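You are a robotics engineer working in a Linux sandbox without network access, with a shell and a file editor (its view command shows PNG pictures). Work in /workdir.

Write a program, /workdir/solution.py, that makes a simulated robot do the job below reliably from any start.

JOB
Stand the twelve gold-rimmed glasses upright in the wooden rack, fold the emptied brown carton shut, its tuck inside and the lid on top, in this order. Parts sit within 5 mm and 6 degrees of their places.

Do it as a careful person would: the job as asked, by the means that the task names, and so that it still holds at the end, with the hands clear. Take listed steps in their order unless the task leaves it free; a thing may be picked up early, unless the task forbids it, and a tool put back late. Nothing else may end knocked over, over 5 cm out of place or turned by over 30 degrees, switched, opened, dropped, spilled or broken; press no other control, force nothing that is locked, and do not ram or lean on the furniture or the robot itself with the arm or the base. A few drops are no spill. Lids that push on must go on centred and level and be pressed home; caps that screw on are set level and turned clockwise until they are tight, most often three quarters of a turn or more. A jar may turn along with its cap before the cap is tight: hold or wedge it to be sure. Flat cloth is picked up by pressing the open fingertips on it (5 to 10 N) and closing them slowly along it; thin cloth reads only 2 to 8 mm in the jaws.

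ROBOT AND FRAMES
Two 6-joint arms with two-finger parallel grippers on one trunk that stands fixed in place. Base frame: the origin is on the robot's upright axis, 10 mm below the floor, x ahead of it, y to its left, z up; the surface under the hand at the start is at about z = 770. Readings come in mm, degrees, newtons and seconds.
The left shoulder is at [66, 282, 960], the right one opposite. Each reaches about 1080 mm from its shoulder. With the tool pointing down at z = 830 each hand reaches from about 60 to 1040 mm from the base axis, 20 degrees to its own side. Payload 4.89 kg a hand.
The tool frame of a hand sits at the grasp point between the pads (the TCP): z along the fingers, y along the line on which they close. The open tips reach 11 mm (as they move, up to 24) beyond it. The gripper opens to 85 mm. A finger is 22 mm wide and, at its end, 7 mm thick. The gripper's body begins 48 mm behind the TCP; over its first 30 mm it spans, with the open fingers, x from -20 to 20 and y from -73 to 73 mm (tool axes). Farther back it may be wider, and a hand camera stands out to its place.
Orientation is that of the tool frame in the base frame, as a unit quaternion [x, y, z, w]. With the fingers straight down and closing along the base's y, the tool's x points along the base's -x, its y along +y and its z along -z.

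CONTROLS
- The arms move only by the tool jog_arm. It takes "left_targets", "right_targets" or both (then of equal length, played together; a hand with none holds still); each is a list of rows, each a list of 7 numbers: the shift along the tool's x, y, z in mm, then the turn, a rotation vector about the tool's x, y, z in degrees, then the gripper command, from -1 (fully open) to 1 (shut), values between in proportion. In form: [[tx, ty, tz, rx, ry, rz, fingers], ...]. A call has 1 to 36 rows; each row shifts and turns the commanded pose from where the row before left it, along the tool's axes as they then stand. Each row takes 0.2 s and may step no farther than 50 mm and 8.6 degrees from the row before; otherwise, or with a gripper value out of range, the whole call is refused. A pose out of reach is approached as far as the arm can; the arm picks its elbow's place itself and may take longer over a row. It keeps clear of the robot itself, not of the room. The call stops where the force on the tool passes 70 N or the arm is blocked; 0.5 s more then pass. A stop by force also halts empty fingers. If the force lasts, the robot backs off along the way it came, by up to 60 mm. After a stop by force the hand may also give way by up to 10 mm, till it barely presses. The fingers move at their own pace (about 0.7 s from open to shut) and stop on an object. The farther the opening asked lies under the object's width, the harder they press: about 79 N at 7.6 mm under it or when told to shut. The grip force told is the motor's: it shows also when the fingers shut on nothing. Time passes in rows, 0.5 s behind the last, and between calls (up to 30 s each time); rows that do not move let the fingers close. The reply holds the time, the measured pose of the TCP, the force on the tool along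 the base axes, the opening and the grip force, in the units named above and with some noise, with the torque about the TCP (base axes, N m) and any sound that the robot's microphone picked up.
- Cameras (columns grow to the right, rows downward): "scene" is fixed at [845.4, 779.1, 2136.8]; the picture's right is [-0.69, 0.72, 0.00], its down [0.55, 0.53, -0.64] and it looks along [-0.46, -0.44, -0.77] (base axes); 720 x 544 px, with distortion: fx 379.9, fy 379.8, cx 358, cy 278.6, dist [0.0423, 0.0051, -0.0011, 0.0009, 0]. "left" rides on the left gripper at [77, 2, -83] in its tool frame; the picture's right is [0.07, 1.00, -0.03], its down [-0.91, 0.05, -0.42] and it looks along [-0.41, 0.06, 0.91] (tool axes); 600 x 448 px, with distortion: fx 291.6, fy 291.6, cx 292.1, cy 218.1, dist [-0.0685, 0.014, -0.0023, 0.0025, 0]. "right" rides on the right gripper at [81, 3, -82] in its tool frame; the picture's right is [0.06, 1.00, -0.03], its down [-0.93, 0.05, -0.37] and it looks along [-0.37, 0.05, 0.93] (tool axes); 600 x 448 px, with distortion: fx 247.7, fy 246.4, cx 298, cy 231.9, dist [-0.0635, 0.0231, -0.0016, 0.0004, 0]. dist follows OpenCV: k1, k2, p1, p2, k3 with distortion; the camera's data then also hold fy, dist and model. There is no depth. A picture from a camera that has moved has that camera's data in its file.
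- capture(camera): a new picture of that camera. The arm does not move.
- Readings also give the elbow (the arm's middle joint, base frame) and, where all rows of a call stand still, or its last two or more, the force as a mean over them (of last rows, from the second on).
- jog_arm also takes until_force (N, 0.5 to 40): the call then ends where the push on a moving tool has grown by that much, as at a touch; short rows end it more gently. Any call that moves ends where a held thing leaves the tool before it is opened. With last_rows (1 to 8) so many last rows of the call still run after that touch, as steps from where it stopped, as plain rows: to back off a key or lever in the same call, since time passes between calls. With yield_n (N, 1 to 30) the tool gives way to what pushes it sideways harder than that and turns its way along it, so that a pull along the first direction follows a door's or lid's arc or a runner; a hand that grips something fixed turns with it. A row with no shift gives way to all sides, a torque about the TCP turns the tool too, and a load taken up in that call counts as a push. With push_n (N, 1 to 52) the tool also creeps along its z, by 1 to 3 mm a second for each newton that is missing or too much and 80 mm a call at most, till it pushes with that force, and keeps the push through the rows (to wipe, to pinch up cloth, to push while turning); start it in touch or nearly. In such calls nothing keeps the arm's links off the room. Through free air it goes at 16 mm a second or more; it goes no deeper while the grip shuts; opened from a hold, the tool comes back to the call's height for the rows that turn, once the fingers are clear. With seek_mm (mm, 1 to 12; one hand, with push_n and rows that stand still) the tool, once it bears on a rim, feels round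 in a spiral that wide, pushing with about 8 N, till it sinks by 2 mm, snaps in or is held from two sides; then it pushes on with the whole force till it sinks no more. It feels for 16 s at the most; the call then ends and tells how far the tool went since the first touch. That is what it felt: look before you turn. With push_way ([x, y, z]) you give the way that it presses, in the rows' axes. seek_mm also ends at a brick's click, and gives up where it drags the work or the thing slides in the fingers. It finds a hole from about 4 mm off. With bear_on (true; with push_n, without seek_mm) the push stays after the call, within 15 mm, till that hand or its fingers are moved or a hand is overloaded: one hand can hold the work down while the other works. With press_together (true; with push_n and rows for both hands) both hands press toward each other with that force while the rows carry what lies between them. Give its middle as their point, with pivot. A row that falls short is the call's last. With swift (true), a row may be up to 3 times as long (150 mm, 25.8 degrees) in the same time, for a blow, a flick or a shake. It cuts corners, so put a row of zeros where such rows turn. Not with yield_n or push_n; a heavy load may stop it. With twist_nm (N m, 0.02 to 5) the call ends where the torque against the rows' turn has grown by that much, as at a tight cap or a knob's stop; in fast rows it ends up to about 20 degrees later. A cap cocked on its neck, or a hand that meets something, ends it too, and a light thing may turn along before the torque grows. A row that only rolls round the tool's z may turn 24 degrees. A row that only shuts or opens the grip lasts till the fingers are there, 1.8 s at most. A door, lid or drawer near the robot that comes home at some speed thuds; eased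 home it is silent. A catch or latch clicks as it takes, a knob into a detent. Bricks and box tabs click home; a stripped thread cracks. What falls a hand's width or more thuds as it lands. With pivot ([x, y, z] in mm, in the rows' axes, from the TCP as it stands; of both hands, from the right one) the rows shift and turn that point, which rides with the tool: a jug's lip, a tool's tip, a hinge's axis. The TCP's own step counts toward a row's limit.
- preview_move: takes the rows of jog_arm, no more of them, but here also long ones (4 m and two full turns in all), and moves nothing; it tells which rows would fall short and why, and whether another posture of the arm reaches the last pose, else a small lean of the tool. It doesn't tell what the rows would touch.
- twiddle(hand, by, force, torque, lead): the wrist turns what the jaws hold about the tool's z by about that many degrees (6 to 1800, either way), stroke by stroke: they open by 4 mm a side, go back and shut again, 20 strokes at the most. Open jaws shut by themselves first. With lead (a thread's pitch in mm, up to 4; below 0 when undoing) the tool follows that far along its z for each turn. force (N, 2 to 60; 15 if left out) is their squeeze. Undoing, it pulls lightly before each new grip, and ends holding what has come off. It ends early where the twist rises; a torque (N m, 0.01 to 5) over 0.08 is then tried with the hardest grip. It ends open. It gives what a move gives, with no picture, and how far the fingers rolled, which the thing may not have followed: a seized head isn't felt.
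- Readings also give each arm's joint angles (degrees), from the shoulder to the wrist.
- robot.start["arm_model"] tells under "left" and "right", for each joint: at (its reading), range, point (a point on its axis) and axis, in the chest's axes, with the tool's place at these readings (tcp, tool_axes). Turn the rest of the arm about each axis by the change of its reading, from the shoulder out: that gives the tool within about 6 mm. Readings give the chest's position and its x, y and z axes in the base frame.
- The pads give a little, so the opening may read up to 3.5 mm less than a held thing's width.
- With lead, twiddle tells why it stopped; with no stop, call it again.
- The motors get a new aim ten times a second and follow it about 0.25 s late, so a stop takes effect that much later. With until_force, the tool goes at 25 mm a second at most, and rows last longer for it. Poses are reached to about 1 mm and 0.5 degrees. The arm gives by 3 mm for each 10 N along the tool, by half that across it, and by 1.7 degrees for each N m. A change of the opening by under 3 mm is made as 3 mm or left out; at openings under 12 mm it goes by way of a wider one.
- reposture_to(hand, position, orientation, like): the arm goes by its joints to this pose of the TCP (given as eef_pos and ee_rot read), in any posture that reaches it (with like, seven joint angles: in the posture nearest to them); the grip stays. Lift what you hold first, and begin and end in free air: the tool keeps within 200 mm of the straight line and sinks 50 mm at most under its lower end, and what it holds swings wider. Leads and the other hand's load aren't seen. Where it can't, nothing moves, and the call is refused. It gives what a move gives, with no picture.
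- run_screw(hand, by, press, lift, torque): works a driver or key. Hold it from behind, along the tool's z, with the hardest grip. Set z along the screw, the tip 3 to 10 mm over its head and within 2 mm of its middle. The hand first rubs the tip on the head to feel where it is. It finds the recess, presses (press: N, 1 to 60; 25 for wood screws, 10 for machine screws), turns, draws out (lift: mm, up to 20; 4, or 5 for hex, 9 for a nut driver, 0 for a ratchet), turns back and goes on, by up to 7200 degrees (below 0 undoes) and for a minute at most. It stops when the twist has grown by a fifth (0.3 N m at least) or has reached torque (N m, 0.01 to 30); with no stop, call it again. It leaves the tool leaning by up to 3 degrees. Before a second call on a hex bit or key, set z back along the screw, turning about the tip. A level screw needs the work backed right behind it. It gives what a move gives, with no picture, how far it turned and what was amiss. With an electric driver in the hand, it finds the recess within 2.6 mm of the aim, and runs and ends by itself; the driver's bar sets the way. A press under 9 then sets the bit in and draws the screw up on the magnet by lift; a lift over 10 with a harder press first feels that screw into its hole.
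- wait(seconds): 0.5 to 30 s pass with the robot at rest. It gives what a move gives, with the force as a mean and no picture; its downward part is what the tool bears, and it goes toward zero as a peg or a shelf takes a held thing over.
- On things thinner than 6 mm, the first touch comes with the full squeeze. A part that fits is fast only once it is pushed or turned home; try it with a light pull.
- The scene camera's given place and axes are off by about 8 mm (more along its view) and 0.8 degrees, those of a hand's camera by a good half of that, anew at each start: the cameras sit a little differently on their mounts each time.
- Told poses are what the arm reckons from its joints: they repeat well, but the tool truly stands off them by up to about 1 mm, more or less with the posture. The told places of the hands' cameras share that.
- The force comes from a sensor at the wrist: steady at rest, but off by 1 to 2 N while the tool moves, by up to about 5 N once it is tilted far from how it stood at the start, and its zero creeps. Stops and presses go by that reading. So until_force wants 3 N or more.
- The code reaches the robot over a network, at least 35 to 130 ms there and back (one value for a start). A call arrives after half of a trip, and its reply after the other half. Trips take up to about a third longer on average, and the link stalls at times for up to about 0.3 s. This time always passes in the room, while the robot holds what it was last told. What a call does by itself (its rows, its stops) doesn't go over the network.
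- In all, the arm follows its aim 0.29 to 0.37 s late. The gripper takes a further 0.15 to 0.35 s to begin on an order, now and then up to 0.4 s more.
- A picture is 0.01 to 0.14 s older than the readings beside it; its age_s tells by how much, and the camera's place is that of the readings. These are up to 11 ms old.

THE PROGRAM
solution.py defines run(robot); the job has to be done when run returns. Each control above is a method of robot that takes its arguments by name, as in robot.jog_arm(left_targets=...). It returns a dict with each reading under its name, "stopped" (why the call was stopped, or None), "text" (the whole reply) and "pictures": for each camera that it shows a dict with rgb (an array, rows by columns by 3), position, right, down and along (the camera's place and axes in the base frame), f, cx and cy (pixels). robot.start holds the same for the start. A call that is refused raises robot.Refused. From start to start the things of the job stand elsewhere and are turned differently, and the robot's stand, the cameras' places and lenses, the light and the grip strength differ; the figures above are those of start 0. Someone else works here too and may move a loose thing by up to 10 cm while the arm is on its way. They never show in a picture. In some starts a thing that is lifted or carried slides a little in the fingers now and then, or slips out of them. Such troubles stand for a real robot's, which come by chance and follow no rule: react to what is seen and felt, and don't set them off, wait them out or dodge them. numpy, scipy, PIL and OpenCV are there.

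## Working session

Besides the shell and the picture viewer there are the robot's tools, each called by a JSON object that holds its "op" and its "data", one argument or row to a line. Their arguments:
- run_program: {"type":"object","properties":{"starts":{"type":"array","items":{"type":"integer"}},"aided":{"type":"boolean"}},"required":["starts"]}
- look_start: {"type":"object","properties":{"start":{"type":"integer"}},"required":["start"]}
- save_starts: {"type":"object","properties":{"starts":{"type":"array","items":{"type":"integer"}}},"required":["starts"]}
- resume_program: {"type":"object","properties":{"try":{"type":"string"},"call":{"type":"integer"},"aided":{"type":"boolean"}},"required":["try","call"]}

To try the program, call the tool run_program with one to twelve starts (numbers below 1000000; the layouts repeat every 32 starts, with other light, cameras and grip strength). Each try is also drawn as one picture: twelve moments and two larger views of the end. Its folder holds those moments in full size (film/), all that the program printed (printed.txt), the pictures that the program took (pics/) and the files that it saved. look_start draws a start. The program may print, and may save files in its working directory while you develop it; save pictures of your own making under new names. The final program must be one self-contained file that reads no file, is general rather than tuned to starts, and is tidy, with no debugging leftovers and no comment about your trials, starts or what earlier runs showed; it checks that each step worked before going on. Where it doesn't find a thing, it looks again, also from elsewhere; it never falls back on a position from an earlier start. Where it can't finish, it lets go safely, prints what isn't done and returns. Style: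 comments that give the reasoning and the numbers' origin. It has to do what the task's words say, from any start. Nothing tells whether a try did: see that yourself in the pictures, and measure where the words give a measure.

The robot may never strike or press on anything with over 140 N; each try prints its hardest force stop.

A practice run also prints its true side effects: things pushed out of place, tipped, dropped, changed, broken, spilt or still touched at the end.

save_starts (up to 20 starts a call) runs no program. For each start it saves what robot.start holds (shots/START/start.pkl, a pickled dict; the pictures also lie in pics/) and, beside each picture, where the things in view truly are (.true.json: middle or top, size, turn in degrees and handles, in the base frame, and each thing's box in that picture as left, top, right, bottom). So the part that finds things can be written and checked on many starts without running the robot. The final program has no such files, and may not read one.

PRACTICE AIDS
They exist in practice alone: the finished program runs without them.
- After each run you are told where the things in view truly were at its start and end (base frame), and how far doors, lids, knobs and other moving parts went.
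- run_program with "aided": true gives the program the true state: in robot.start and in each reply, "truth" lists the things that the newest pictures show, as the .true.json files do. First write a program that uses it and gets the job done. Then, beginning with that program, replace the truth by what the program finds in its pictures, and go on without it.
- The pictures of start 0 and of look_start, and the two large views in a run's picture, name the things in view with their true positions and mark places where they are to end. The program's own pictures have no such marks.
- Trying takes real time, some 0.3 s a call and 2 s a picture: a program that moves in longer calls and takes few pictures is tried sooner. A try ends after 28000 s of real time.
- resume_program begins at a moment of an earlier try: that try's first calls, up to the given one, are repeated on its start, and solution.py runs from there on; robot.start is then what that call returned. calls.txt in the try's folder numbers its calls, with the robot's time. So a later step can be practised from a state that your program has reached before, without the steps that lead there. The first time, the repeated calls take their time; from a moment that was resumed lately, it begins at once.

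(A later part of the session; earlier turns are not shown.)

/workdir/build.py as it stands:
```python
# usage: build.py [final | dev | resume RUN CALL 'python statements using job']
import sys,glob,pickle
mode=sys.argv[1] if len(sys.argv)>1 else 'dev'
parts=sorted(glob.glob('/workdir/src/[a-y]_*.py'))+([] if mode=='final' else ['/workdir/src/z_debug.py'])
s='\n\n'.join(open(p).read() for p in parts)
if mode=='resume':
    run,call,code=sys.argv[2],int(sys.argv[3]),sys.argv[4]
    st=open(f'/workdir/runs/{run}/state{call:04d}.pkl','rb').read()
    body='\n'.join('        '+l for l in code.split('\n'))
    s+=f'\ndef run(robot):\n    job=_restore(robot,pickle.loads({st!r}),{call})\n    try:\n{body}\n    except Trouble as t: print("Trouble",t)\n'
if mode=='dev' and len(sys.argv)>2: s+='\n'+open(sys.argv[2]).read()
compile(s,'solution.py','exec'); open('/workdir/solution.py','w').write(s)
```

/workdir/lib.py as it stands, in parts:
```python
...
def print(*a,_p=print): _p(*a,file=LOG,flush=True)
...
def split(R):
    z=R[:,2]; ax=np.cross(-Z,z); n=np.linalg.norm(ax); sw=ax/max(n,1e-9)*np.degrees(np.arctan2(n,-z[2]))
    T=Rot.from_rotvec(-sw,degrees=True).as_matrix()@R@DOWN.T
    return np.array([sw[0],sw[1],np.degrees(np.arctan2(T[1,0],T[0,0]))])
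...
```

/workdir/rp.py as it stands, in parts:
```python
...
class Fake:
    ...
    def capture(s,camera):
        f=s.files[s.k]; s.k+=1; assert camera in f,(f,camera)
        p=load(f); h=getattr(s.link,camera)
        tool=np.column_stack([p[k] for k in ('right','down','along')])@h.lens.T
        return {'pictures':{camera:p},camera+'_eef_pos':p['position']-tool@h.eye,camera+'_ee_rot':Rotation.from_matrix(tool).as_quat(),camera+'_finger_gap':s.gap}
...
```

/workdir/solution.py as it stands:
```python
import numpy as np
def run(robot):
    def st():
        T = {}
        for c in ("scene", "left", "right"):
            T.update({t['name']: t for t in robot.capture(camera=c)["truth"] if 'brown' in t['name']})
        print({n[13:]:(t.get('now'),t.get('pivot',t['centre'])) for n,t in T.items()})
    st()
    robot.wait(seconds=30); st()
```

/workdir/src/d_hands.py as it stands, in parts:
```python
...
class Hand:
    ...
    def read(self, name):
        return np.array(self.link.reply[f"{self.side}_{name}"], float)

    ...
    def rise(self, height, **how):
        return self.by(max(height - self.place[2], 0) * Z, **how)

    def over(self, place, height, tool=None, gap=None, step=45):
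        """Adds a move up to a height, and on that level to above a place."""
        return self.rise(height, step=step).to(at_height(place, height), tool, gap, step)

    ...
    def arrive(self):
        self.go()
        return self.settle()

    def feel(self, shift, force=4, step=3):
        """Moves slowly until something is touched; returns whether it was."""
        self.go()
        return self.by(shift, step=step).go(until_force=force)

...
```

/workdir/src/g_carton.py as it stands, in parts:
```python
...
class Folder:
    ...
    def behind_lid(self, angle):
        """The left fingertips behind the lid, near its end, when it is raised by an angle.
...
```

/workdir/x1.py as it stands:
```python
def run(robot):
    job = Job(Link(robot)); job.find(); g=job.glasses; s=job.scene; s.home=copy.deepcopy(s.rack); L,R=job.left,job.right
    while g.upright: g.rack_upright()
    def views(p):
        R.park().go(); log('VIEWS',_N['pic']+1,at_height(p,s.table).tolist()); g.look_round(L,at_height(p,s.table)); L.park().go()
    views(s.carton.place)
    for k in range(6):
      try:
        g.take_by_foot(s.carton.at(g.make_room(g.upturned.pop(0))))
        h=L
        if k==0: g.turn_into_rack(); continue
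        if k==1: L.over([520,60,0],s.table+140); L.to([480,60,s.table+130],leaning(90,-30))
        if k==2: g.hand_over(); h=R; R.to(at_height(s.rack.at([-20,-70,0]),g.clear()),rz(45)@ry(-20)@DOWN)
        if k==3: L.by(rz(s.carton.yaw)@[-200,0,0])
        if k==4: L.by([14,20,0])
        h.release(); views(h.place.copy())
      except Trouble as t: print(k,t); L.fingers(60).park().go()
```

{"op": "resume_program", "data": {
  "try": "125_start244",
  "call": 490,
  "aided": true
}}

```text
start 244: the program ran to its end; ended at 1137 s after 7 calls; force stops 0; side effects: none; picture: runs/134_start244/film.png
truly, at the start (base frame, mm): wooden glass rack middle [673.0, -185.0, 765.0], turned -112.0 degrees; gold-rimmed shot glass middle [844.0, 137.0, 791.0], turned -104.0 degrees; gold-rimmed shot glass middle [831.0, 85.0, 791.0], turned -104.0 degrees; gold-rimmed shot glass middle [818.0, 33.0, 791.0], turned -104.0 degrees; gold-rimmed shot glass middle [805.0, -18.0, 791.0], turned -104.0 degrees; gold-rimmed shot glass middle [791.0, 151.0, 791.0], turned -104.0 degrees; gold-rimmed shot glass middle [778.0, 99.0, 791.0], turned -104.0 degrees; gold-rimmed shot glass middle [765.0, 47.0, 791.0], turned -104.0 degrees; gold-rimmed shot glass middle [752.0, -5.0, 791.0], turned -104.0 degrees; gold-rimmed shot glass middle [737.0, 164.0, 791.0], turned -104.0 degrees; gold-rimmed shot glass middle [724.0, 112.0, 791.0], turned -104.0 degrees; gold-rimmed shot glass middle [711.0, 60.0, 791.0], turned -104.0 degrees; gold-rimmed shot glass middle [698.0, 9.0, 791.0], turned -104.0 degrees; brown carton middle [771.0, 73.0, 790.0], turned -104.0 degrees; kitchen scale tare button middle [618.0, 368.0, 775.0], slid to -0.0 (shut 0.0, open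 2.0); measuring jug middle [909.0, -232.0, 828.0], turned -68.0 degrees
truly, at the end (base frame, mm): wooden glass rack middle [673.0, -185.0, 765.0], turned -112.0 degrees; gold-rimmed shot glass middle [685.0, -155.0, 797.0], turned -103.0 degrees; gold-rimmed shot glass middle [638.0, -274.0, 797.0], turned 27.0 degrees; gold-rimmed shot glass middle [578.0, -250.0, 797.0], turned -104.0 degrees; gold-rimmed shot glass middle [662.0, -214.0, 797.0], turned 36.0 degrees; gold-rimmed shot glass middle [698.0, -298.0, 797.0], turned 28.0 degrees; gold-rimmed shot glass middle [710.0, -96.0, 797.0], turned -102.0 degrees; gold-rimmed shot glass middle [722.0, -239.0, 797.0], turned 27.0 degrees; gold-rimmed shot glass middle [601.0, -191.0, 797.0], turned -102.0 degrees; gold-rimmed shot glass middle [625.0, -132.0, 797.0], turned -103.0 degrees; gold-rimmed shot glass middle [743.0, -179.0, 797.0], turned 25.0 degrees; gold-rimmed shot glass middle [650.0, -73.0, 797.0], turned -104.0 degrees; gold-rimmed shot glass middle [770.0, -118.0, 797.0], turned 33.0 degrees; brown carton middle [577.0, 104.0, 790.0], turned -91.0 degrees; kitchen scale tare button middle [618.0, 368.0, 775.0], slid to -0.0 (shut 0.0, open 2.0); brown carton slotted tuck middle [381.0, 106.0, 795.0], turned to -4.8 degrees (shut 0.0, open 80.0)
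truly, parts that move: kitchen scale tare button slides from 0 (shut) to 2 (open) mm: -0 at the start, -0 to -0 on the way, -0 at the end; brown carton slotted tuck turns from 0 (shut) to 80 (open) degrees: -7.9 at the start, -10.6 to -3.7 on the way, -4.8 at the end; brown carton top flap turns from 0 (shut) to 100 (open) degrees: -0 at the start, -0 to 89 on the way, -0 at the end; brown carton back wall turns from 0 (shut) to 90 (open) degrees: 90 at the start, 90 to 90 on the way, 90 at the end; brown carton front wall turns from 0 (shut) to 90 (open) degrees: 90 at the start, 90 to 90 on the way, 90 at the end
{'': (None, [577.0, 104.0, 790.0]), 'slotted tuck': (-4.8, [377.0, 106.0, 786.0])}
{'': (None, [577.0, 104.0, 790.0]), 'slotted tuck': (-4.8, [377.0, 106.0, 786.0])}
```

```bash
cd /workdir && cat e19.py e25.py e40.py x1.py | cut -c1-220 | head -80
```

```text
yaw=1.4; C=np.array([674,155.4,760.]); sc=0.98
def lid(a,l): return on(RL,sc*(B0+68*e(90+a)+97*e(l+a)),e(l+a+90),0)
def run(robot):
    b=Bot(robot); b.g={L:1,Rt:-1}
    arc=[lid(x,0) for x in np.linspace(0,60,30)]+[lid(60,x) for x in np.linspace(3,66,22)]
    def shut(): b.go(L,arc[::-2]+arc[:1])
    def rel(tag): b.go(L,arc); robot.wait(seconds=3); print(tag); hinge(b,(L,))
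    b.go(L,arc[30:]); robot.wait(seconds=3); hinge(b,(L,))
    shut(); rel('plain')
    shut()
    for k in range(4): robot.wait(seconds=30)
    rel('held')
    shut(); b.still(L,12,push_n=40); b.still(L,10,push_n=40); sync(b,L); rel('pressed')
    shut(); b.go(L,[on(RL,[74*sc,71*sc],[0,1],0)],step=8); b.still(L,12,push_n=20)
    sync(b,L); p=b.cmd[L][0]; b.go(L,[(p+[0,80,0],RL),(p+[0,-80,0],RL),(p,RL)],step=10,push_n=6); sync(b,L)
    b.go(L,[on(RL,[74*sc,72*sc],[0,1],0),lid(1,0)],step=8); rel('stroked')
    shut(); b.still(L,5,push_n=8); sync(b,L); p=b.cmd[L][0]
    b.go(L,[(p+[-60,0,260],RL)],step=140,swift=True); print('swift'); hinge(b,(L,))
def run(robot):
    global yaw,C
    b=Bot(robot)
    c,yaw,pitch,(z0,z1)=carton_truth(robot.start['truth']); sc=pitch[1]/51.3; C=np.r_[c[:2],z0]
    RL=rz(yaw-90)@DOWN
    b.go(Rt,[([420,-350,1000],rz(-90)@DOWN)])
    def pin(a,l,r=112): return Q(sc*(B0+68*e(90+a)+r*e(l+a)),0),rz(yaw)@ry(l+a-90)@rz(-90)@DOWN
    def lid(a,l): return on(RL,sc*(B0+68*e(90+a)+97*e(l+a)),e(l+a+90),50)
    b.go(L,[pin(40,60,190)+(G(40),)]); sync(b,L)
    b.go(L,[pin(40,60),pin(40,60)+(1,)],step=20)
    b.go(L,[pin(40,l) for l in np.linspace(60,23,12)])
    f=lambda a:pin(a,35-a*.3)
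    b.go(L,[f(a) for a in np.linspace(40,1,12)]); b.still(L,8); hinge(b,(L,))
    for k in range(8):
        b.go(L,[f(a) for a in np.linspace(1,88,20)]); b.still(L,5)
        if k==0: hinge(b,(L,))
        b.go(L,[f(a) for a in np.linspace(88,1,20)]); b.still(L,8)
    hinge(b,(L,))
    b.go(L,[pin(a,35-a*.8) for a in np.linspace(1,30,10)]); hinge(b,(L,))
    b.go(L,[pin(30,11)+(G(14),),pin(30,11,180)],step=10); robot.wait(seconds=3); hinge(b,(L,))
    b.go(L,[(Q([0,230],50),RL,1),(Q([170,230],50),RL),lid(50,50)]); sync(b,L)
    b.go(L,[lid(50,l) for l in np.linspace(50,0,12)]+[lid(a,0) for a in np.linspace(50,0,16)]); robot.wait(seconds=3); hinge(b,(L,))
    b.go(L,[lid(a,0) for a in np.linspace(0,50,22)]); robot.wait(seconds=3); hinge(b,(L,))
    b.go(L,[lid(a,0) for a in np.linspace(50,0,16)])
    for k in range(30): robot.wait(seconds=30)
    hinge(b,(L,))
    b.go(L,[lid(a,0) for a in np.linspace(0,50,22)]); robot.wait(seconds=3); hinge(b,(L,))
def run(robot):
    b=Bot(robot); L,Rt='left','right'
    c,yaw,pitch,(z0,z1)=carton_truth(robot.start['truth']); sc=pitch[1]/51.3; GH=63.3*sc; z1=c[2]+GH/2
    T={t['name']:t for t in robot.start['truth']}; c0=np.array(T['brown carton']['centre']); y0=T['brown carton']['yaw']
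    def cap(h,tag=''):
        if tag in('over','calib','carry'): sync(b,h)
        b.cap(h); print('CAP',b.n,h,tag)
        for t in b.truth:
            if 'gold' not in t['name']:
                if t['name'] in T and 'size' in t and np.linalg.norm(np.subtract(t['centre'],T[t['name']]['centre']))>1.5: print('MOVED',t['name'],T[t['name']]['centre'],T[t['name']]['yaw'],t['centre'],t['yaw'])
                T[t['name']]=t
    def near(p):
        g=sorted([t for t in b.truth if 'gold' in t['name']],key=lambda t:np.linalg.norm(t['centre']-p))
        if not g: print('NOGLASS'); return None
        d=np.array(g[0]['centre'])-p
        print('  glass off',d,'tilt',g[0]['tilt'],'ODD' if np.linalg.norm(d)>3 else ''); return g[0]
    def cell(i,j,z):
        dy=T['brown carton']['yaw']-y0; dc=T['brown carton']['centre']-c0
        if np.linalg.norm(dc)<1.5: dc=0
        if abs(dy)<1.5: dy=0
        return np.array([*(c+dc+rz(yaw+dy)@[pitch[0]*(i-1),pitch[1]*(j-1.5),0])[:2],z])
    def pocket(i,j):
        rk=T['wooden glass rack']; P=np.array(rk['centre'])+rz(rk['yaw']+90)@[62*sc*(i-1),62*sc*(j-1.5),0]; P[2]=z0+18*sc; return P
    b.go(Rt,[b.campose(Rt,[580,-150,1200],[700,-120,760],[-1,0,0])]); cap(Rt,'survey')
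    b.go(L,[b.campose(L,[600,170,1200],[720,140,760],[-1,0,0])]); cap(L,'survey')
    C=cell(1,1.5,z1); K=pocket(1,1.5)
    b.go(Rt,[([420,-350,1000],rz(-90)@DOWN)])
    for h,O,views in((L,(C+K)/2,[(-5,0,0),(15,0,90),(5,0,-70),(30,0,-150)]),(Rt,K,[(-10,0,0),(15,0,-90),(5,0,70),(30,0,150)])):
        for ln,_,az in views:
            R=rz(az)@ry(ln)@DOWN; t,Kc=b.cam[h]; ray=R@Kc@unit([0,-0.22,1])
            b.go(h,[(O-ray*290-R@t,R)]); print(b.last[h+'_joint angles']); cap(h,'calib')
        b.go(h,[([500,300,1000],DOWN) if h==L else ([480,-200,1000],rz(-90)@DOWN)])
    P=sorted([(i,j) for i in range(3) for j in range(4)],key=lambda k:-np.linalg.norm(pocket(*k)[:2]-[60,420]))
    PR=sorted(P[:6],key=lambda k:-np.linalg.norm(pocket(*k)[:2]-[60,-420])); PL=P[6:]
    cells=[(i,j) for i in (2,1,0) for j in range(4)]
```

```bash
cd /workdir && tail -14 runs/133_start244/calls.txt; ls runs/133_start244 | grep state; cat pv.py; sed -n 72,100p src/b_models.py
```

```text
432 935.0 s jog_arm
433 935.1 s capture
434 937.4 s jog_arm
435 937.4 s capture
436 939.3 s jog_arm
437 939.4 s capture
438 940.8 s jog_arm
439 944.5 s jog_arm
440 949.1 s jog_arm
441 957.0 s jog_arm
442 964.8 s jog_arm
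443 972.7 s jog_arm
444 974.5 s jog_arm
445 976.2 s jog_arm
state0427.pkl
# usage: pv.py run first count cols width
import glob,cv2,numpy as np,sys
run,first,count,cols,w=sys.argv[1],*map(int,sys.argv[2:6])
num=lambda f:int(f.split('/')[-1].split('_')[0])
fs=[f for f in sorted(glob.glob(f'/workdir/runs/{run}/pics/*.png'),key=num) if num(f)>=first][:count]
ims=[]
for f in fs:
    im=cv2.imread(f); cv2.putText(im,f.split('/')[-1],(5,20),0,.6,(0,255,255),2); ims.append(cv2.resize(im,(w,w*448//600),interpolation=cv2.INTER_AREA))
while len(ims)%cols: ims.append(ims[0]*0)
cv2.imwrite('/workdir/v/a.png',np.vstack([np.hstack(ims[i:i+cols]) for i in range(0,len(ims),cols)]))
    mouths = [(pocket(seat) + 21.1 * around(20), around(20)) for seat in SEATS]
    return map(np.vstack, zip(*rectangle(RACK_HALF, RACK_TOP), *mouths))


def carton_outline():
    """The pale cut edges of walls and dividers. Rows 0 and 1 have no divider between them."""
    parts = [stroke((-79, CELL_WIDTH * k), (79, CELL_WIDTH * k), CARTON_TOP) for k in range(-2, 3)]
    for u, columns in ((-79, (0, 2, 3)), (26, (0, 1, 2, 3)), (78.6, (0, 1, 3))):
        parts += [stroke((u, CELL_WIDTH * (j - 2)), (u, CELL_WIDTH * (j - 1)), CARTON_TOP) for j in columns]
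    return map(np.vstack, zip(*parts))


class Rack(Thing):
    name, half, top, ridged = "rack", RACK_HALF, RACK_TOP, False
    points, normals = rack_outline()


class Carton(Thing):
    name, half, top, ridged = "carton", CARTON_HALF, CARTON_TOP, True
    points, normals = carton_outline()


class ShutCarton(Thing):
    name, half, top, ridged = "shut carton", CARTON_HALF, (FLAP_TOP + LID_TOP) / 2, False
    points, normals = map(np.vstack, zip(*rectangle(half, top)))
    front = normals[:, 0] > 0.5
```

```bash
cd /workdir && cat > /tmp/lid.txt <<'E'
f=job.folder; left=job.left; carton=f.carton
def st(a):
    T={t["name"].split()[-1]:t for c in ("scene","left") for t in robot.capture(camera=c)["truth"] if "brown" in t["name"]}
    print(a, left.read("eef_pos"), {k:(t.get("now"), t.get("pivot",t["centre"])) for k,t in T.items() if k in("lid","wall")})
clear = carton.at(200 * Z)[2] + 30
place, tool = f.behind_lid(WIDE_OPEN)
back = rz(carton.yaw) @ X
left.rise(clear).arrive().over(place - 40 * back, clear, tool).to(place + 10 * back + 100 * Z, step=25)
left.feel(-100 * Z, force=6, step=5)
E
python3 build.py resume 133_start244 427 "$(cat /tmp/lid.txt)
for k,angle in enumerate(np.linspace(WIDE_OPEN, 2, 108)):
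    left.to(*f.behind_lid(angle))
    if k%12==0 and k<90: left.go(); st(round(angle))
"
```

```text
(no output)
```

{"op": "resume_program", "data": {
  "try": "133_start244",
  "call": 437,
  "aided": true
}}

```text
start 244: the program ran to its end; ended at 973 s after 29 calls; force stops 0; side effects: dozen carton flap is still touched; picture: runs/135_start244/film.png
truly, at the start (base frame, mm): wooden glass rack middle [673.0, -185.0, 765.0], turned -112.0 degrees; gold-rimmed shot glass middle [844.0, 137.0, 791.0], turned -104.0 degrees; gold-rimmed shot glass middle [831.0, 85.0, 791.0], turned -104.0 degrees; gold-rimmed shot glass middle [818.0, 33.0, 791.0], turned -104.0 degrees; gold-rimmed shot glass middle [805.0, -18.0, 791.0], turned -104.0 degrees; gold-rimmed shot glass middle [791.0, 151.0, 791.0], turned -104.0 degrees; gold-rimmed shot glass middle [778.0, 99.0, 791.0], turned -104.0 degrees; gold-rimmed shot glass middle [765.0, 47.0, 791.0], turned -104.0 degrees; gold-rimmed shot glass middle [752.0, -5.0, 791.0], turned -104.0 degrees; gold-rimmed shot glass middle [737.0, 164.0, 791.0], turned -104.0 degrees; gold-rimmed shot glass middle [724.0, 112.0, 791.0], turned -104.0 degrees; gold-rimmed shot glass middle [711.0, 60.0, 791.0], turned -104.0 degrees; gold-rimmed shot glass middle [698.0, 9.0, 791.0], turned -104.0 degrees; brown carton middle [771.0, 73.0, 790.0], turned -104.0 degrees; kitchen scale tare button middle [618.0, 368.0, 775.0], slid to -0.0 (shut 0.0, open 2.0); measuring jug middle [909.0, -232.0, 828.0], turned -68.0 degrees
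truly, at the end (base frame, mm): wooden glass rack middle [673.0, -185.0, 765.0], turned -112.0 degrees; gold-rimmed shot glass middle [685.0, -155.0, 797.0], turned -103.0 degrees; gold-rimmed shot glass middle [638.0, -274.0, 797.0], turned 27.0 degrees; gold-rimmed shot glass middle [578.0, -250.0, 797.0], turned -104.0 degrees; gold-rimmed shot glass middle [662.0, -214.0, 797.0], turned 36.0 degrees; gold-rimmed shot glass middle [698.0, -298.0, 797.0], turned 28.0 degrees; gold-rimmed shot glass middle [710.0, -96.0, 797.0], turned -102.0 degrees; gold-rimmed shot glass middle [722.0, -239.0, 797.0], turned 27.0 degrees; gold-rimmed shot glass middle [601.0, -191.0, 797.0], turned -102.0 degrees; gold-rimmed shot glass middle [625.0, -132.0, 797.0], turned -103.0 degrees; gold-rimmed shot glass middle [743.0, -179.0, 797.0], turned 25.0 degrees; gold-rimmed shot glass middle [650.0, -73.0, 797.0], turned -104.0 degrees; gold-rimmed shot glass middle [770.0, -118.0, 797.0], turned 33.0 degrees; brown carton middle [588.0, 104.0, 790.0], turned -90.0 degrees; brown carton top flap middle [531.0, 105.0, 826.0], turned to -0.0 degrees (shut 0.0, open 100.0); brown carton slotted tuck middle [560.0, 104.0, 816.0], turned to -8.9 degrees (shut 0.0, open 80.0)
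truly, parts that move: kitchen scale tare button slides from 0 (shut) to 2 (open) mm: -0 at the start, -0 to -0 on the way, -0 at the end; brown carton slotted tuck turns from 0 (shut) to 80 (open) degrees: -9.1 at the start, -9.1 to -8.9 on the way, -8.9 at the end; brown carton top flap turns from 0 (shut) to 100 (open) degrees: 62.7 at the start, -0 to 62.7 on the way, -0 at the end
173 [889.3 180.1 782.1] {}
154 [877.4 180.1 823.6] {}
135 [852.7 180.7 857.8] {}
115 [818.4 181.5 877. ] {}
96 [776.8 181.7 882.4] {}
77 [738.2 181.6 899.6] {}
58 [693.8 184.9 910.2] {}
39 [647.7 189.1 904.6] {}
```

```bash
cd /workdir && python3 - <<'E'
import glob,cv2,numpy as np
num=lambda f:int(f.split('/')[-1].split('_')[0])
fs=sorted(glob.glob('runs/135_start244/pics/*.png'),key=num)[-16:]
S=[cv2.resize(cv2.imread(f)[270:420,430:630],(400,300),interpolation=cv2.INTER_CUBIC) for f in fs[0::2]]
L=[cv2.resize(cv2.imread(f),(400,300),interpolation=cv2.INTER_AREA) for f in fs[1::2]]
cv2.imwrite('v/a.png',np.vstack([np.hstack(S[:4]),np.hstack(L[:4])]))
E
```

```text
(no output)
```

View /workdir/v/a.png

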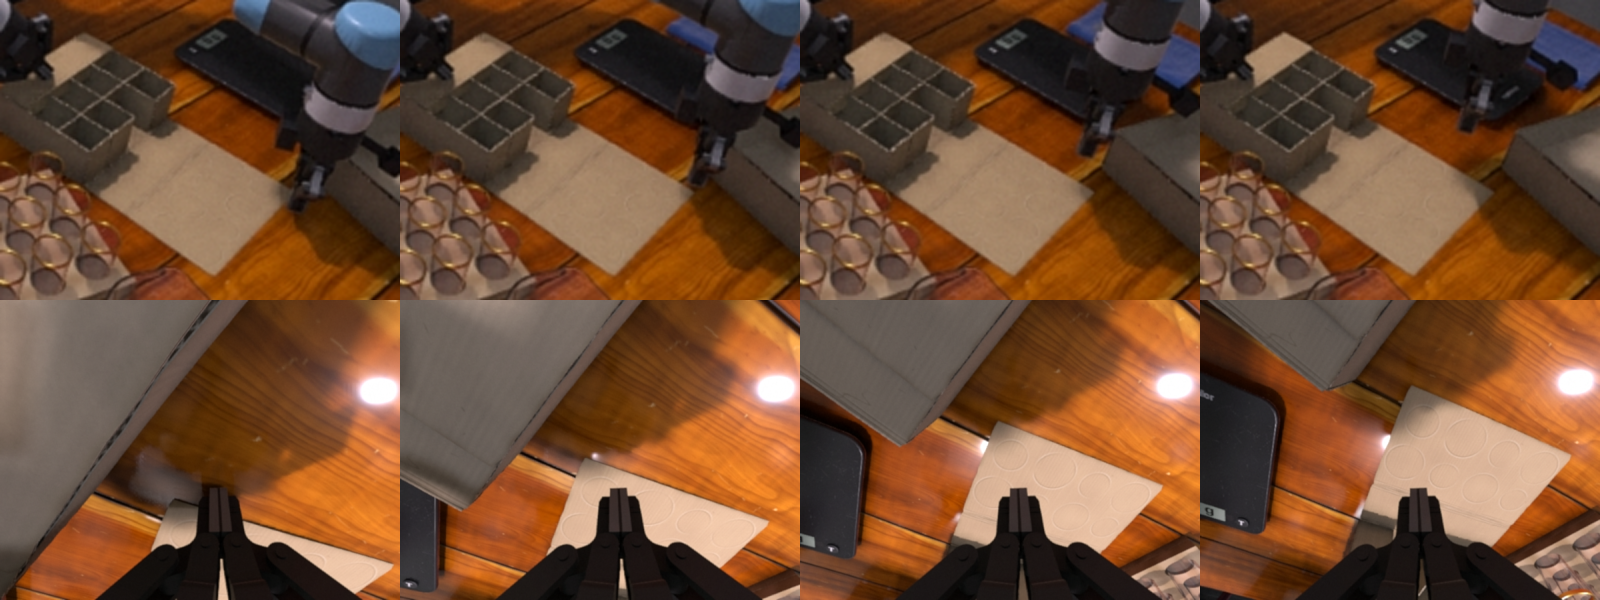

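```bash
cd /workdir && python3 build.py resume ../st244 369 "$(cat /tmp/st.txt)
f.pin(f.left, rz(-90) @ DOWN, [0, 50, 180], 0)
print(f.carton.place,f.carton.yaw)
for k,angle in enumerate(np.linspace(RAISED, 180, 108)):
    right.to(*f.propping(angle))
    if k%12==0 or k==107: right.go(); st(round(angle))
right.bear_down(); st(999); print(right.lowest()+2-f.carton.at(FLAP_TOP*Z)[2])
f.fold_lid(); st(999); print(f.left.lowest()+2-f.carton.at(LID_TOP*Z)[2])
"
```

```text
(no output)
```

{"op": "resume_program", "data": {
  "try": "125_start244",
  "call": 369,
  "aided": true
}}

```text
start 244: the program ran to its end; ended at 863 s after 39 calls; force stops 0; side effects: dozen carton lid is still touched; picture: runs/136_start244/film.png
truly, at the start (base frame, mm): wooden glass rack middle [673.0, -185.0, 765.0], turned -112.0 degrees; gold-rimmed shot glass middle [844.0, 137.0, 791.0], turned -104.0 degrees; gold-rimmed shot glass middle [831.0, 85.0, 791.0], turned -104.0 degrees; gold-rimmed shot glass middle [818.0, 33.0, 791.0], turned -104.0 degrees; gold-rimmed shot glass middle [805.0, -18.0, 791.0], turned -104.0 degrees; gold-rimmed shot glass middle [791.0, 151.0, 791.0], turned -104.0 degrees; gold-rimmed shot glass middle [778.0, 99.0, 791.0], turned -104.0 degrees; gold-rimmed shot glass middle [765.0, 47.0, 791.0], turned -104.0 degrees; gold-rimmed shot glass middle [752.0, -5.0, 791.0], turned -104.0 degrees; gold-rimmed shot glass middle [737.0, 164.0, 791.0], turned -104.0 degrees; gold-rimmed shot glass middle [724.0, 112.0, 791.0], turned -104.0 degrees; gold-rimmed shot glass middle [711.0, 60.0, 791.0], turned -104.0 degrees; gold-rimmed shot glass middle [698.0, 9.0, 791.0], turned -104.0 degrees; brown carton middle [771.0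, 73.0, 790.0], turned -104.0 degrees; kitchen scale tare button middle [618.0, 368.0, 775.0], slid to -0.0 (shut 0.0, open 2.0); measuring jug middle [909.0, -232.0, 828.0], turned -68.0 degrees
truly, at the end (base frame, mm): wooden glass rack middle [673.0, -185.0, 765.0], turned -112.0 degrees; gold-rimmed shot glass middle [685.0, -155.0, 797.0], turned -103.0 degrees; gold-rimmed shot glass middle [638.0, -274.0, 797.0], turned 27.0 degrees; gold-rimmed shot glass middle [578.0, -250.0, 797.0], turned -104.0 degrees; gold-rimmed shot glass middle [662.0, -214.0, 797.0], turned 36.0 degrees; gold-rimmed shot glass middle [698.0, -298.0, 797.0], turned 28.0 degrees; gold-rimmed shot glass middle [710.0, -96.0, 797.0], turned -102.0 degrees; gold-rimmed shot glass middle [722.0, -239.0, 797.0], turned 27.0 degrees; gold-rimmed shot glass middle [601.0, -191.0, 797.0], turned -102.0 degrees; gold-rimmed shot glass middle [625.0, -132.0, 797.0], turned -103.0 degrees; gold-rimmed shot glass middle [743.0, -179.0, 797.0], turned 25.0 degrees; gold-rimmed shot glass middle [650.0, -73.0, 797.0], turned -104.0 degrees; gold-rimmed shot glass middle [770.0, -118.0, 797.0], turned 33.0 degrees; brown carton middle [600.0, 105.0, 790.0], turned -90.0 degrees; brown carton lid middle [619.0, 105.0, 829.0], turned to -0.0 degrees (shut 0.0, open 100.0); brown carton slotted tuck middle [569.0, 105.0, 816.0], turned to 2.7 degrees (shut 0.0, open 80.0)
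truly, parts that move: kitchen scale tare button slides from 0 (shut) to 2 (open) mm: -0 at the start, -0 to -0 on the way, -0 at the end; brown carton lid turns from 0 (shut) to 100 (open) degrees: 60 at the start, -0 to 60.7 on the way, -0 at the end; brown carton slotted tuck turns from 0 (shut) to 80 (open) degrees: 40 at the start, -0.9 to 40.2 on the way, 2.7 at the end; brown carton back wall turns from 0 (shut) to 90 (open) degrees: 40.2 at the start, 40.2 to 42.6 on the way, 42.6 at the end; brown carton front wall turns from 0 (shut) to 90 (open) degrees: 90 at the start, 90 to 90 on the way, 90 at the end; brown carton top flap turns from 0 (shut) to 100 (open) degrees: 87.1 at the start, -0 to 91.3 on the way, -0 at the end
[601.7 105.5 755.9] -0.3169661621863605
35 [-2.2  2.2 -1.3] {'carton': (None, [600.0, 105.0, 789.0]), 'tuck': (2.7, [415.0, 106.0, 828.0]), 'flap': (86.3, [459.0, 105.0, 795.0])}
51 [-2.7  2.1 -1. ] {'carton': (None, [600.0, 105.0, 789.0]), 'flap': (86.0, [472.0, 105.0, 809.0]), 'tuck': (2.7, [439.0, 105.0, 854.0])}
68 [-2.8  1.7 -1. ] {'carton': (None, [600.0, 105.0, 789.0]), 'flap': (85.9, [487.0, 105.0, 819.0]), 'tuck': (2.7, [468.0, 105.0, 871.0])}
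84 [-2.1  1.7 -0.9] {'carton': (None, [600.0, 105.0, 789.0]), 'flap': (85.8, [506.0, 105.0, 825.0]), 'tuck': (2.7, [502.0, 105.0, 880.0])}
100 [-2.2  2.6 -0.9] {'carton': (None, [600.0, 105.0, 789.0]), 'flap': (85.4, [516.0, 105.0, 826.0]), 'tuck': (2.7, [520.0, 105.0, 880.0])}
116 [-2.3  2.5 -1. ] {'carton': (None, [600.0, 105.0, 789.0]), 'flap': (73.0, [516.0, 105.0, 826.0]), 'tuck': (2.7, [532.0, 105.0, 878.0])}
133 [-2.6  2.4 -0.7] {'carton': (None, [600.0, 105.0, 789.0]), 'flap': (57.9, [516.0, 105.0, 826.0]), 'tuck': (2.7, [545.0, 105.0, 872.0])}
149 [-1.5  2.2 -0.8] {'carton': (None, [600.0, 105.0, 789.0]), 'flap': (44.4, [516.0, 105.0, 826.0]), 'tuck': (2.7, [555.0, 105.0, 864.0])}
165 [-1.3  1.9 -1.2] {'carton': (None, [600.0, 105.0, 789.0]), 'flap': (25.2, [516.0, 105.0, 826.0]), 'tuck': (2.7, [565.0, 105.0, 849.0])}
180 [-1.   2.1 -0.4] {'carton': (None, [600.0, 105.0, 789.0]), 'flap': (10.5, [515.0, 105.0, 826.0]), 'tuck': (2.7, [570.0, 105.0, 836.0])}
999 [ 1.6  2.2 14.9] {'carton': (None, [600.0, 105.0, 789.0]), 'flap': (-0.0, [516.0, 105.0, 826.0]), 'tuck': (2.7, [571.0, 105.0, 826.0])}
-2.1395428723659506
999 [-0.8  1.6 -0.2] {'carton': (None, [600.0, 105.0, 790.0]), 'lid': (-0.0, [684.0, 105.0, 829.0]), 'tuck': (2.7, [570.0, 105.0, 827.0])}
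1.1918431554119024
```

```bash
cd /workdir && python3 build.py final && awk 'length>120' solution.py; python3 -m pyflakes solution.py 2>&1 | head; diff /tmp/final_124.py solution.py; rm -rf src_137; cp -r src src_137; cp solution.py /tmp/final_137.py; wc -l solution.py
```

```text
python3.13: No module named pyflakes
637c637
<     def bear_down(self, force):
---
>     def bear_down(self, force=15):
1209,1211c1209,1210
<     def press(self, hand, height, part):
<         """Bears on a part that should then lie at a height; under 15 N the fingers give by some 2 mm."""
<         hand.bear_down(15)
---
>     def check_flat(self, hand, height, part):
>         """The part that a hand bears on has to lie at a height; the fingers give by some 2 mm on it."""
1219,1220c1218,1219
<         hand.to(*self.touching(tool, [26, v, CARTON_TOP + 30], Z)).by(-27 * self.size * Z, step=15)
<         self.press(hand, CARTON_TOP, "carton")
---
>         hand.to(*self.touching(tool, [26, v, CARTON_TOP + 30], Z)).by(-27 * self.size * Z, step=15).bear_down()
>         self.check_flat(hand, CARTON_TOP, "carton")
1225c1224,1225
<         They begin 19 mm from the flap's end and slide to 13 mm past its crease, so the wall rises first.
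---
>         They begin 19 mm from the flap's end and slide to 10 mm past its crease, so the wall rises first.
>         From there on they keep within 76 mm of the wall's foot, so they stay on a flap that folds early.
1227c1227
<         along = np.interp(angle, (RAISED, 75, 90, 180), (34, 10, 10, 29))
---
>         along = np.interp(angle, (RAISED, 75, 140, 180), (34, 10, 11, 26))
1253c1253,1254
<         self.press(right, FLAP_TOP, "flap")
---
>         right.bear_down()
>         self.check_flat(right, FLAP_TOP, "flap")
1278,1279c1279,1281
<         self.press(left, LID_TOP, "lid")
<         self.right.by(40 * Z, step=10)
---
>         left.bear_down()
>         self.right.by(40 * Z - 12 * back, step=10).go()  # Away from the lid's edge, which may rest on its fingers.
>         self.check_flat(left, LID_TOP, "lid")
1582 solution.py
```

{"op": "run_program", "data": {
  "starts": [248,249,250,251,252,253,254,255,256,257,258,259]
}}

```text
start 248: the program ran to its end; ended at 948 s after 392 calls; force stops 0; side effects: none; picture: runs/137_start248/film.png
truly, at the start (base frame, mm): wooden glass rack middle [759.0, -54.0, 773.0], turned -88.0 degrees; gold-rimmed shot glass middle [884.0, 298.0, 798.0], turned -94.0 degrees; gold-rimmed shot glass middle [880.0, 245.0, 798.0], turned -94.0 degrees; gold-rimmed shot glass middle [876.0, 192.0, 798.0], turned -94.0 degrees; gold-rimmed shot glass middle [872.0, 140.0, 798.0], turned -94.0 degrees; gold-rimmed shot glass middle [830.0, 302.0, 798.0], turned -94.0 degrees; gold-rimmed shot glass middle [826.0, 249.0, 798.0], turned -94.0 degrees; gold-rimmed shot glass middle [821.0, 197.0, 798.0], turned -94.0 degrees; gold-rimmed shot glass middle [817.0, 144.0, 798.0], turned -94.0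 degrees; gold-rimmed shot glass middle [775.0, 306.0, 798.0], turned -94.0 degrees; gold-rimmed shot glass middle [771.0, 254.0, 798.0], turned -94.0 degrees; gold-rimmed shot glass middle [767.0, 201.0, 798.0], turned -94.0 degrees; gold-rimmed shot glass middle [763.0, 148.0, 798.0], turned -94.0 degrees; brown carton middle [824.0, 223.0, 797.0], turned -94.0 degrees; brown carton slotted tuck middle [625.0, 238.0, 776.0], turned to 40.0 degrees (shut 0.0, open 80.0); kitchen scale tare button middle [617.0, 442.0, 782.0], slid to -0.0 (shut 0.0, open 2.0)
truly, at the end (base frame, mm): wooden glass rack middle [613.0, 166.0, 846.0], turned 0.0 degrees; gold-rimmed shot glass middle [517.0, 230.0, 877.0], turned -5.0 degrees; gold-rimmed shot glass middle [710.0, 103.0, 877.0], turned 141.0 degrees; gold-rimmed shot glass middle [644.0, 166.0, 877.0], turned -3.0 degrees; gold-rimmed shot glass middle [708.0, 165.0, 877.0], turned 140.0 degrees; gold-rimmed shot glass middle [580.0, 165.0, 877.0], turned 141.0 degrees; gold-rimmed shot glass middle [644.0, 103.0, 877.0], turned -5.0 degrees; gold-rimmed shot glass middle [709.0, 230.0, 878.0], turned 142.0 degrees; gold-rimmed shot glass middle [517.0, 168.0, 877.0], turned -8.0 degrees; gold-rimmed shot glass middle [581.0, 104.0, 877.0], turned -5.0 degrees; gold-rimmed shot glass middle [644.0, 229.0, 877.0], turned 139.0 degrees; gold-rimmed shot glass middle [516.0, 100.0, 877.0], turned -6.0 degrees; gold-rimmed shot glass middle [581.0, 230.0, 877.0], turned 141.0 degrees; brown carton middle [633.0, 207.0, 797.0], turned -90.0 degrees; brown carton top flap middle [576.0, 208.0, 833.0], turned to -0.0 degrees (shut 0.0, open 100.0); brown carton front wall middle [549.0, 208.0, 799.0], turned to 0.4 degrees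 (shut 0.0, open 90.0)
truly, parts that move: brown carton slotted tuck turns from 0 (shut) to 80 (open) degrees: 40 at the start, -0.5 to 40.2 on the way, 1.3 at the end; kitchen scale tare button slides from 0 (shut) to 2 (open) mm: -0 at the start, -0 to -0 on the way, -0 at the end; brown carton lid turns from 0 (shut) to 100 (open) degrees: 60 at the start, -0 to 60.6 on the way, -0 at the end; brown carton top flap turns from 0 (shut) to 100 (open) degrees: 87.1 at the start, -0 to 91.1 on the way, -0 at the end; brown carton front wall turns from 0 (shut) to 90 (open) degrees: 90 at the start, 0.4 to 90 on the way, 0.4 at the end; brown carton back wall turns from 0 (shut) to 90 (open) degrees: 40.2 at the start, 40.2 to 42.2 on the way, 42.2 at the end
Done.

start 249: the program ran to its end; ended at 1075 s after 448 calls; force stops 0; side effects: none; picture: runs/137_start249/film.png
truly, at the start (base frame, mm): wooden glass rack middle [735.0, -43.0, 762.0], turned -78.0 degrees; gold-rimmed shot glass middle [861.0, 314.0, 788.0], turned -96.0 degrees; gold-rimmed shot glass middle [855.0, 261.0, 788.0], turned -96.0 degrees; gold-rimmed shot glass middle [850.0, 207.0, 788.0], turned -96.0 degrees; gold-rimmed shot glass middle [845.0, 153.0, 788.0], turned -96.0 degrees; gold-rimmed shot glass middle [805.0, 320.0, 788.0], turned -96.0 degrees; gold-rimmed shot glass middle [800.0, 266.0, 788.0], turned -96.0 degrees; gold-rimmed shot glass middle [795.0, 212.0, 788.0], turned -96.0 degrees; gold-rimmed shot glass middle [789.0, 158.0, 788.0], turned -96.0 degrees; gold-rimmed shot glass middle [750.0, 325.0, 788.0], turned -96.0 degrees; gold-rimmed shot glass middle [744.0, 271.0, 788.0], turned -96.0 degrees; gold-rimmed shot glass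 middle [739.0, 218.0, 788.0], turned -96.0 degrees; gold-rimmed shot glass middle [734.0, 164.0, 788.0], turned -96.0 degrees; brown carton middle [797.0, 239.0, 787.0], turned -96.0 degrees; kitchen scale tare button middle [635.0, 488.0, 772.0], slid to -0.0 (shut 0.0, open 2.0); brown carton slotted tuck middle [595.0, 259.0, 765.0], turned to 40.0 degrees (shut 0.0, open 80.0)
truly, at the end (base frame, mm): wooden glass rack middle [601.0, 197.0, 837.0], turned 0.0 degrees; gold-rimmed shot glass middle [634.0, 131.0, 869.0], turned -18.0 degrees; gold-rimmed shot glass middle [699.0, 133.0, 869.0], turned 145.0 degrees; gold-rimmed shot glass middle [503.0, 263.0, 869.0], turned -18.0 degrees; gold-rimmed shot glass middle [698.0, 200.0, 869.0], turned 146.0 degrees; gold-rimmed shot glass middle [569.0, 198.0, 869.0], turned -30.0 degrees; gold-rimmed shot glass middle [633.0, 199.0, 869.0], turned -4.0 degrees; gold-rimmed shot glass middle [700.0, 264.0, 869.0], turned 141.0 degrees; gold-rimmed shot glass middle [570.0, 134.0, 869.0], turned -18.0 degrees; gold-rimmed shot glass middle [504.0, 199.0, 869.0], turned -17.0 degrees; gold-rimmed shot glass middle [634.0, 263.0, 869.0], turned 140.0 degrees; gold-rimmed shot glass middle [504.0, 133.0, 869.0], turned -17.0 degrees; gold-rimmed shot glass middle [568.0, 262.0, 869.0], turned 144.0 degrees; brown carton middle [624.0, 241.0, 787.0], turned -90.0 degrees; brown carton top flap middle [566.0, 241.0, 824.0], turned to -0.0 degrees (shut 0.0, open 100.0); brown carton front wall middle [538.0, 241.0, 789.0], turned to 0.4 degrees (shut 0.0, open 90.0)
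truly, parts that move: kitchen scale tare button slides from 0 (shut) to 2 (open) mm: -0 at the start, -0 to -0 on the way, -0 at the end; brown carton slotted tuck turns from 0 (shut) to 80 (open) degrees: 40 at the start, -0.9 to 40.2 on the way, -0.7 at the end; brown carton lid turns from 0 (shut) to 100 (open) degrees: 60 at the start, -0 to 60.6 on the way, -0 at the end; brown carton front wall turns from 0 (shut) to 90 (open) degrees: 90 at the start, 0.4 to 90 on the way, 0.4 at the end; brown carton top flap turns from 0 (shut) to 100 (open) degrees: 87.1 at the start, -0 to 91.3 on the way, -0 at the end; brown carton back wall turns from 0 (shut) to 90 (open) degrees: 40.2 at the start, 40.2 to 42.3 on the way, 42.3 at the end
Trouble: stopped in row 10 (left hand): the held thing left the tool; the commanded pose is now the measured one
Done.

start 250: the program ran to its end; ended at 940 s after 400 calls; force stops 0; side effects: none; picture: runs/137_start250/film.png
truly, at the start (base frame, mm): wooden glass rack middle [672.0, -36.0, 775.0], turned -97.0 degrees; gold-rimmed shot glass middle [775.0, 340.0, 801.0], turned -87.0 degrees; gold-rimmed shot glass middle [778.0, 286.0, 801.0], turned -87.0 degrees; gold-rimmed shot glass middle [781.0, 232.0, 801.0], turned -87.0 degrees; gold-rimmed shot glass middle [783.0, 178.0, 801.0], turned -87.0 degrees; gold-rimmed shot glass middle [720.0, 337.0, 801.0], turned -87.0 degrees; gold-rimmed shot glass middle [722.0, 283.0, 801.0], turned -87.0 degrees; gold-rimmed shot glass middle [725.0, 229.0, 801.0], turned -87.0 degrees; gold-rimmed shot glass middle [728.0, 175.0, 801.0], turned -87.0 degrees; gold-rimmed shot glass middle [664.0, 334.0, 801.0], turned -87.0 degrees; gold-rimmed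 shot glass middle [667.0, 280.0, 801.0], turned -87.0 degrees; gold-rimmed shot glass middle [670.0, 226.0, 801.0], turned -87.0 degrees; gold-rimmed shot glass middle [672.0, 173.0, 801.0], turned -87.0 degrees; brown carton middle [724.0, 256.0, 800.0], turned -87.0 degrees; kitchen scale tare button middle [523.0, 449.0, 785.0], slid to -0.0 (shut 0.0, open 2.0); kitchen scale middle [594.0, 522.0, 775.0], turned -77.0 degrees
truly, at the end (base frame, mm): wooden glass rack middle [570.0, 195.0, 850.0], turned 4.0 degrees; gold-rimmed shot glass middle [672.0, 135.0, 882.0], turned 14.0 degrees; gold-rimmed shot glass middle [666.0, 203.0, 882.0], turned 146.0 degrees; gold-rimmed shot glass middle [601.0, 196.0, 882.0], turned 4.0 degrees; gold-rimmed shot glass middle [536.0, 192.0, 882.0], turned 136.0 degrees; gold-rimmed shot glass middle [663.0, 266.0, 882.0], turned 145.0 degrees; gold-rimmed shot glass middle [607.0, 133.0, 882.0], turned 15.0 degrees; gold-rimmed shot glass middle [597.0, 263.0, 882.0], turned 145.0 degrees; gold-rimmed shot glass middle [473.0, 190.0, 882.0], turned 14.0 degrees; gold-rimmed shot glass middle [543.0, 128.0, 882.0], turned 14.0 degrees; gold-rimmed shot glass middle [530.0, 257.0, 882.0], turned 148.0 degrees; gold-rimmed shot glass middle [478.0, 121.0, 882.0], turned 14.0 degrees; gold-rimmed shot glass middle [467.0, 251.0, 882.0], turned 144.0 degrees; brown carton middle [589.0, 238.0, 800.0], turned -86.0 degrees; brown carton top flap middle [531.0, 234.0, 837.0], turned to -0.0 degrees (shut 0.0, open 100.0); brown carton lid middle [609.0, 239.0, 839.0], turned to -0.0 degrees (shut 0.0, open 100.0)
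truly, parts that move: kitchen scale tare button slides from 0 (shut) to 2 (open) mm: -0 at the start, -0 to -0 on the way, -0 at the end; brown carton lid turns from 0 (shut) to 100 (open) degrees: 60 at the start, -0 to 60.6 on the way, -0 at the end; brown carton front wall turns from 0 (shut) to 90 (open) degrees: 90 at the start, 90 to 90 on the way, 90 at the end; brown carton slotted tuck turns from 0 (shut) to 80 (open) degrees: 40 at the start, 0.4 to 40.2 on the way, 0.8 at the end; brown carton top flap turns from 0 (shut) to 100 (open) degrees: 87.1 at the start, -0 to 91.7 on the way, -0 at the end; brown carton back wall turns from 0 (shut) to 90 (open) degrees: 40.2 at the start, 40.2 to 42.6 on the way, 42.6 at the end
Done.

start 251: the program ran to its end; ended at 887 s after 391 calls; force stops 0; side effects: none; picture: runs/137_start251/film.png
truly, at the start (base frame, mm): wooden glass rack middle [696.0, -190.0, 762.0], turned -86.0 degrees; gold-rimmed shot glass middle [863.0, 127.0, 786.0], turned -115.0 degrees; gold-rimmed shot glass middle [842.0, 82.0, 786.0], turned -115.0 degrees; gold-rimmed shot glass middle [820.0, 36.0, 786.0], turned -115.0 degrees; gold-rimmed shot glass middle [799.0, -9.0, 786.0], turned -115.0 degrees; gold-rimmed shot glass middle [817.0, 150.0, 786.0], turned -115.0 degrees; gold-rimmed shot glass middle [795.0, 104.0, 786.0], turned -115.0 degrees; gold-rimmed shot glass middle [774.0, 58.0, 786.0], turned -115.0 degrees; gold-rimmed shot glass middle [752.0, 13.0, 786.0], turned -115.0 degrees; gold-rimmed shot glass middle [770.0, 172.0, 786.0], turned -115.0 degrees; gold-rimmed shot glass middle [748.0, 126.0, 786.0], turned -115.0 degrees; gold-rimmed shot glass middle [727.0, 81.0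, 786.0], turned -115.0 degrees; gold-rimmed shot glass middle [705.0, 35.0, 786.0], turned -115.0 degrees; brown carton middle [784.0, 81.0, 785.0], turned -115.0 degrees; kitchen scale tare button middle [601.0, 347.0, 772.0], slid to -0.0 (shut 0.0, open 2.0); kitchen scale middle [701.0, 365.0, 762.0], turned -112.0 degrees
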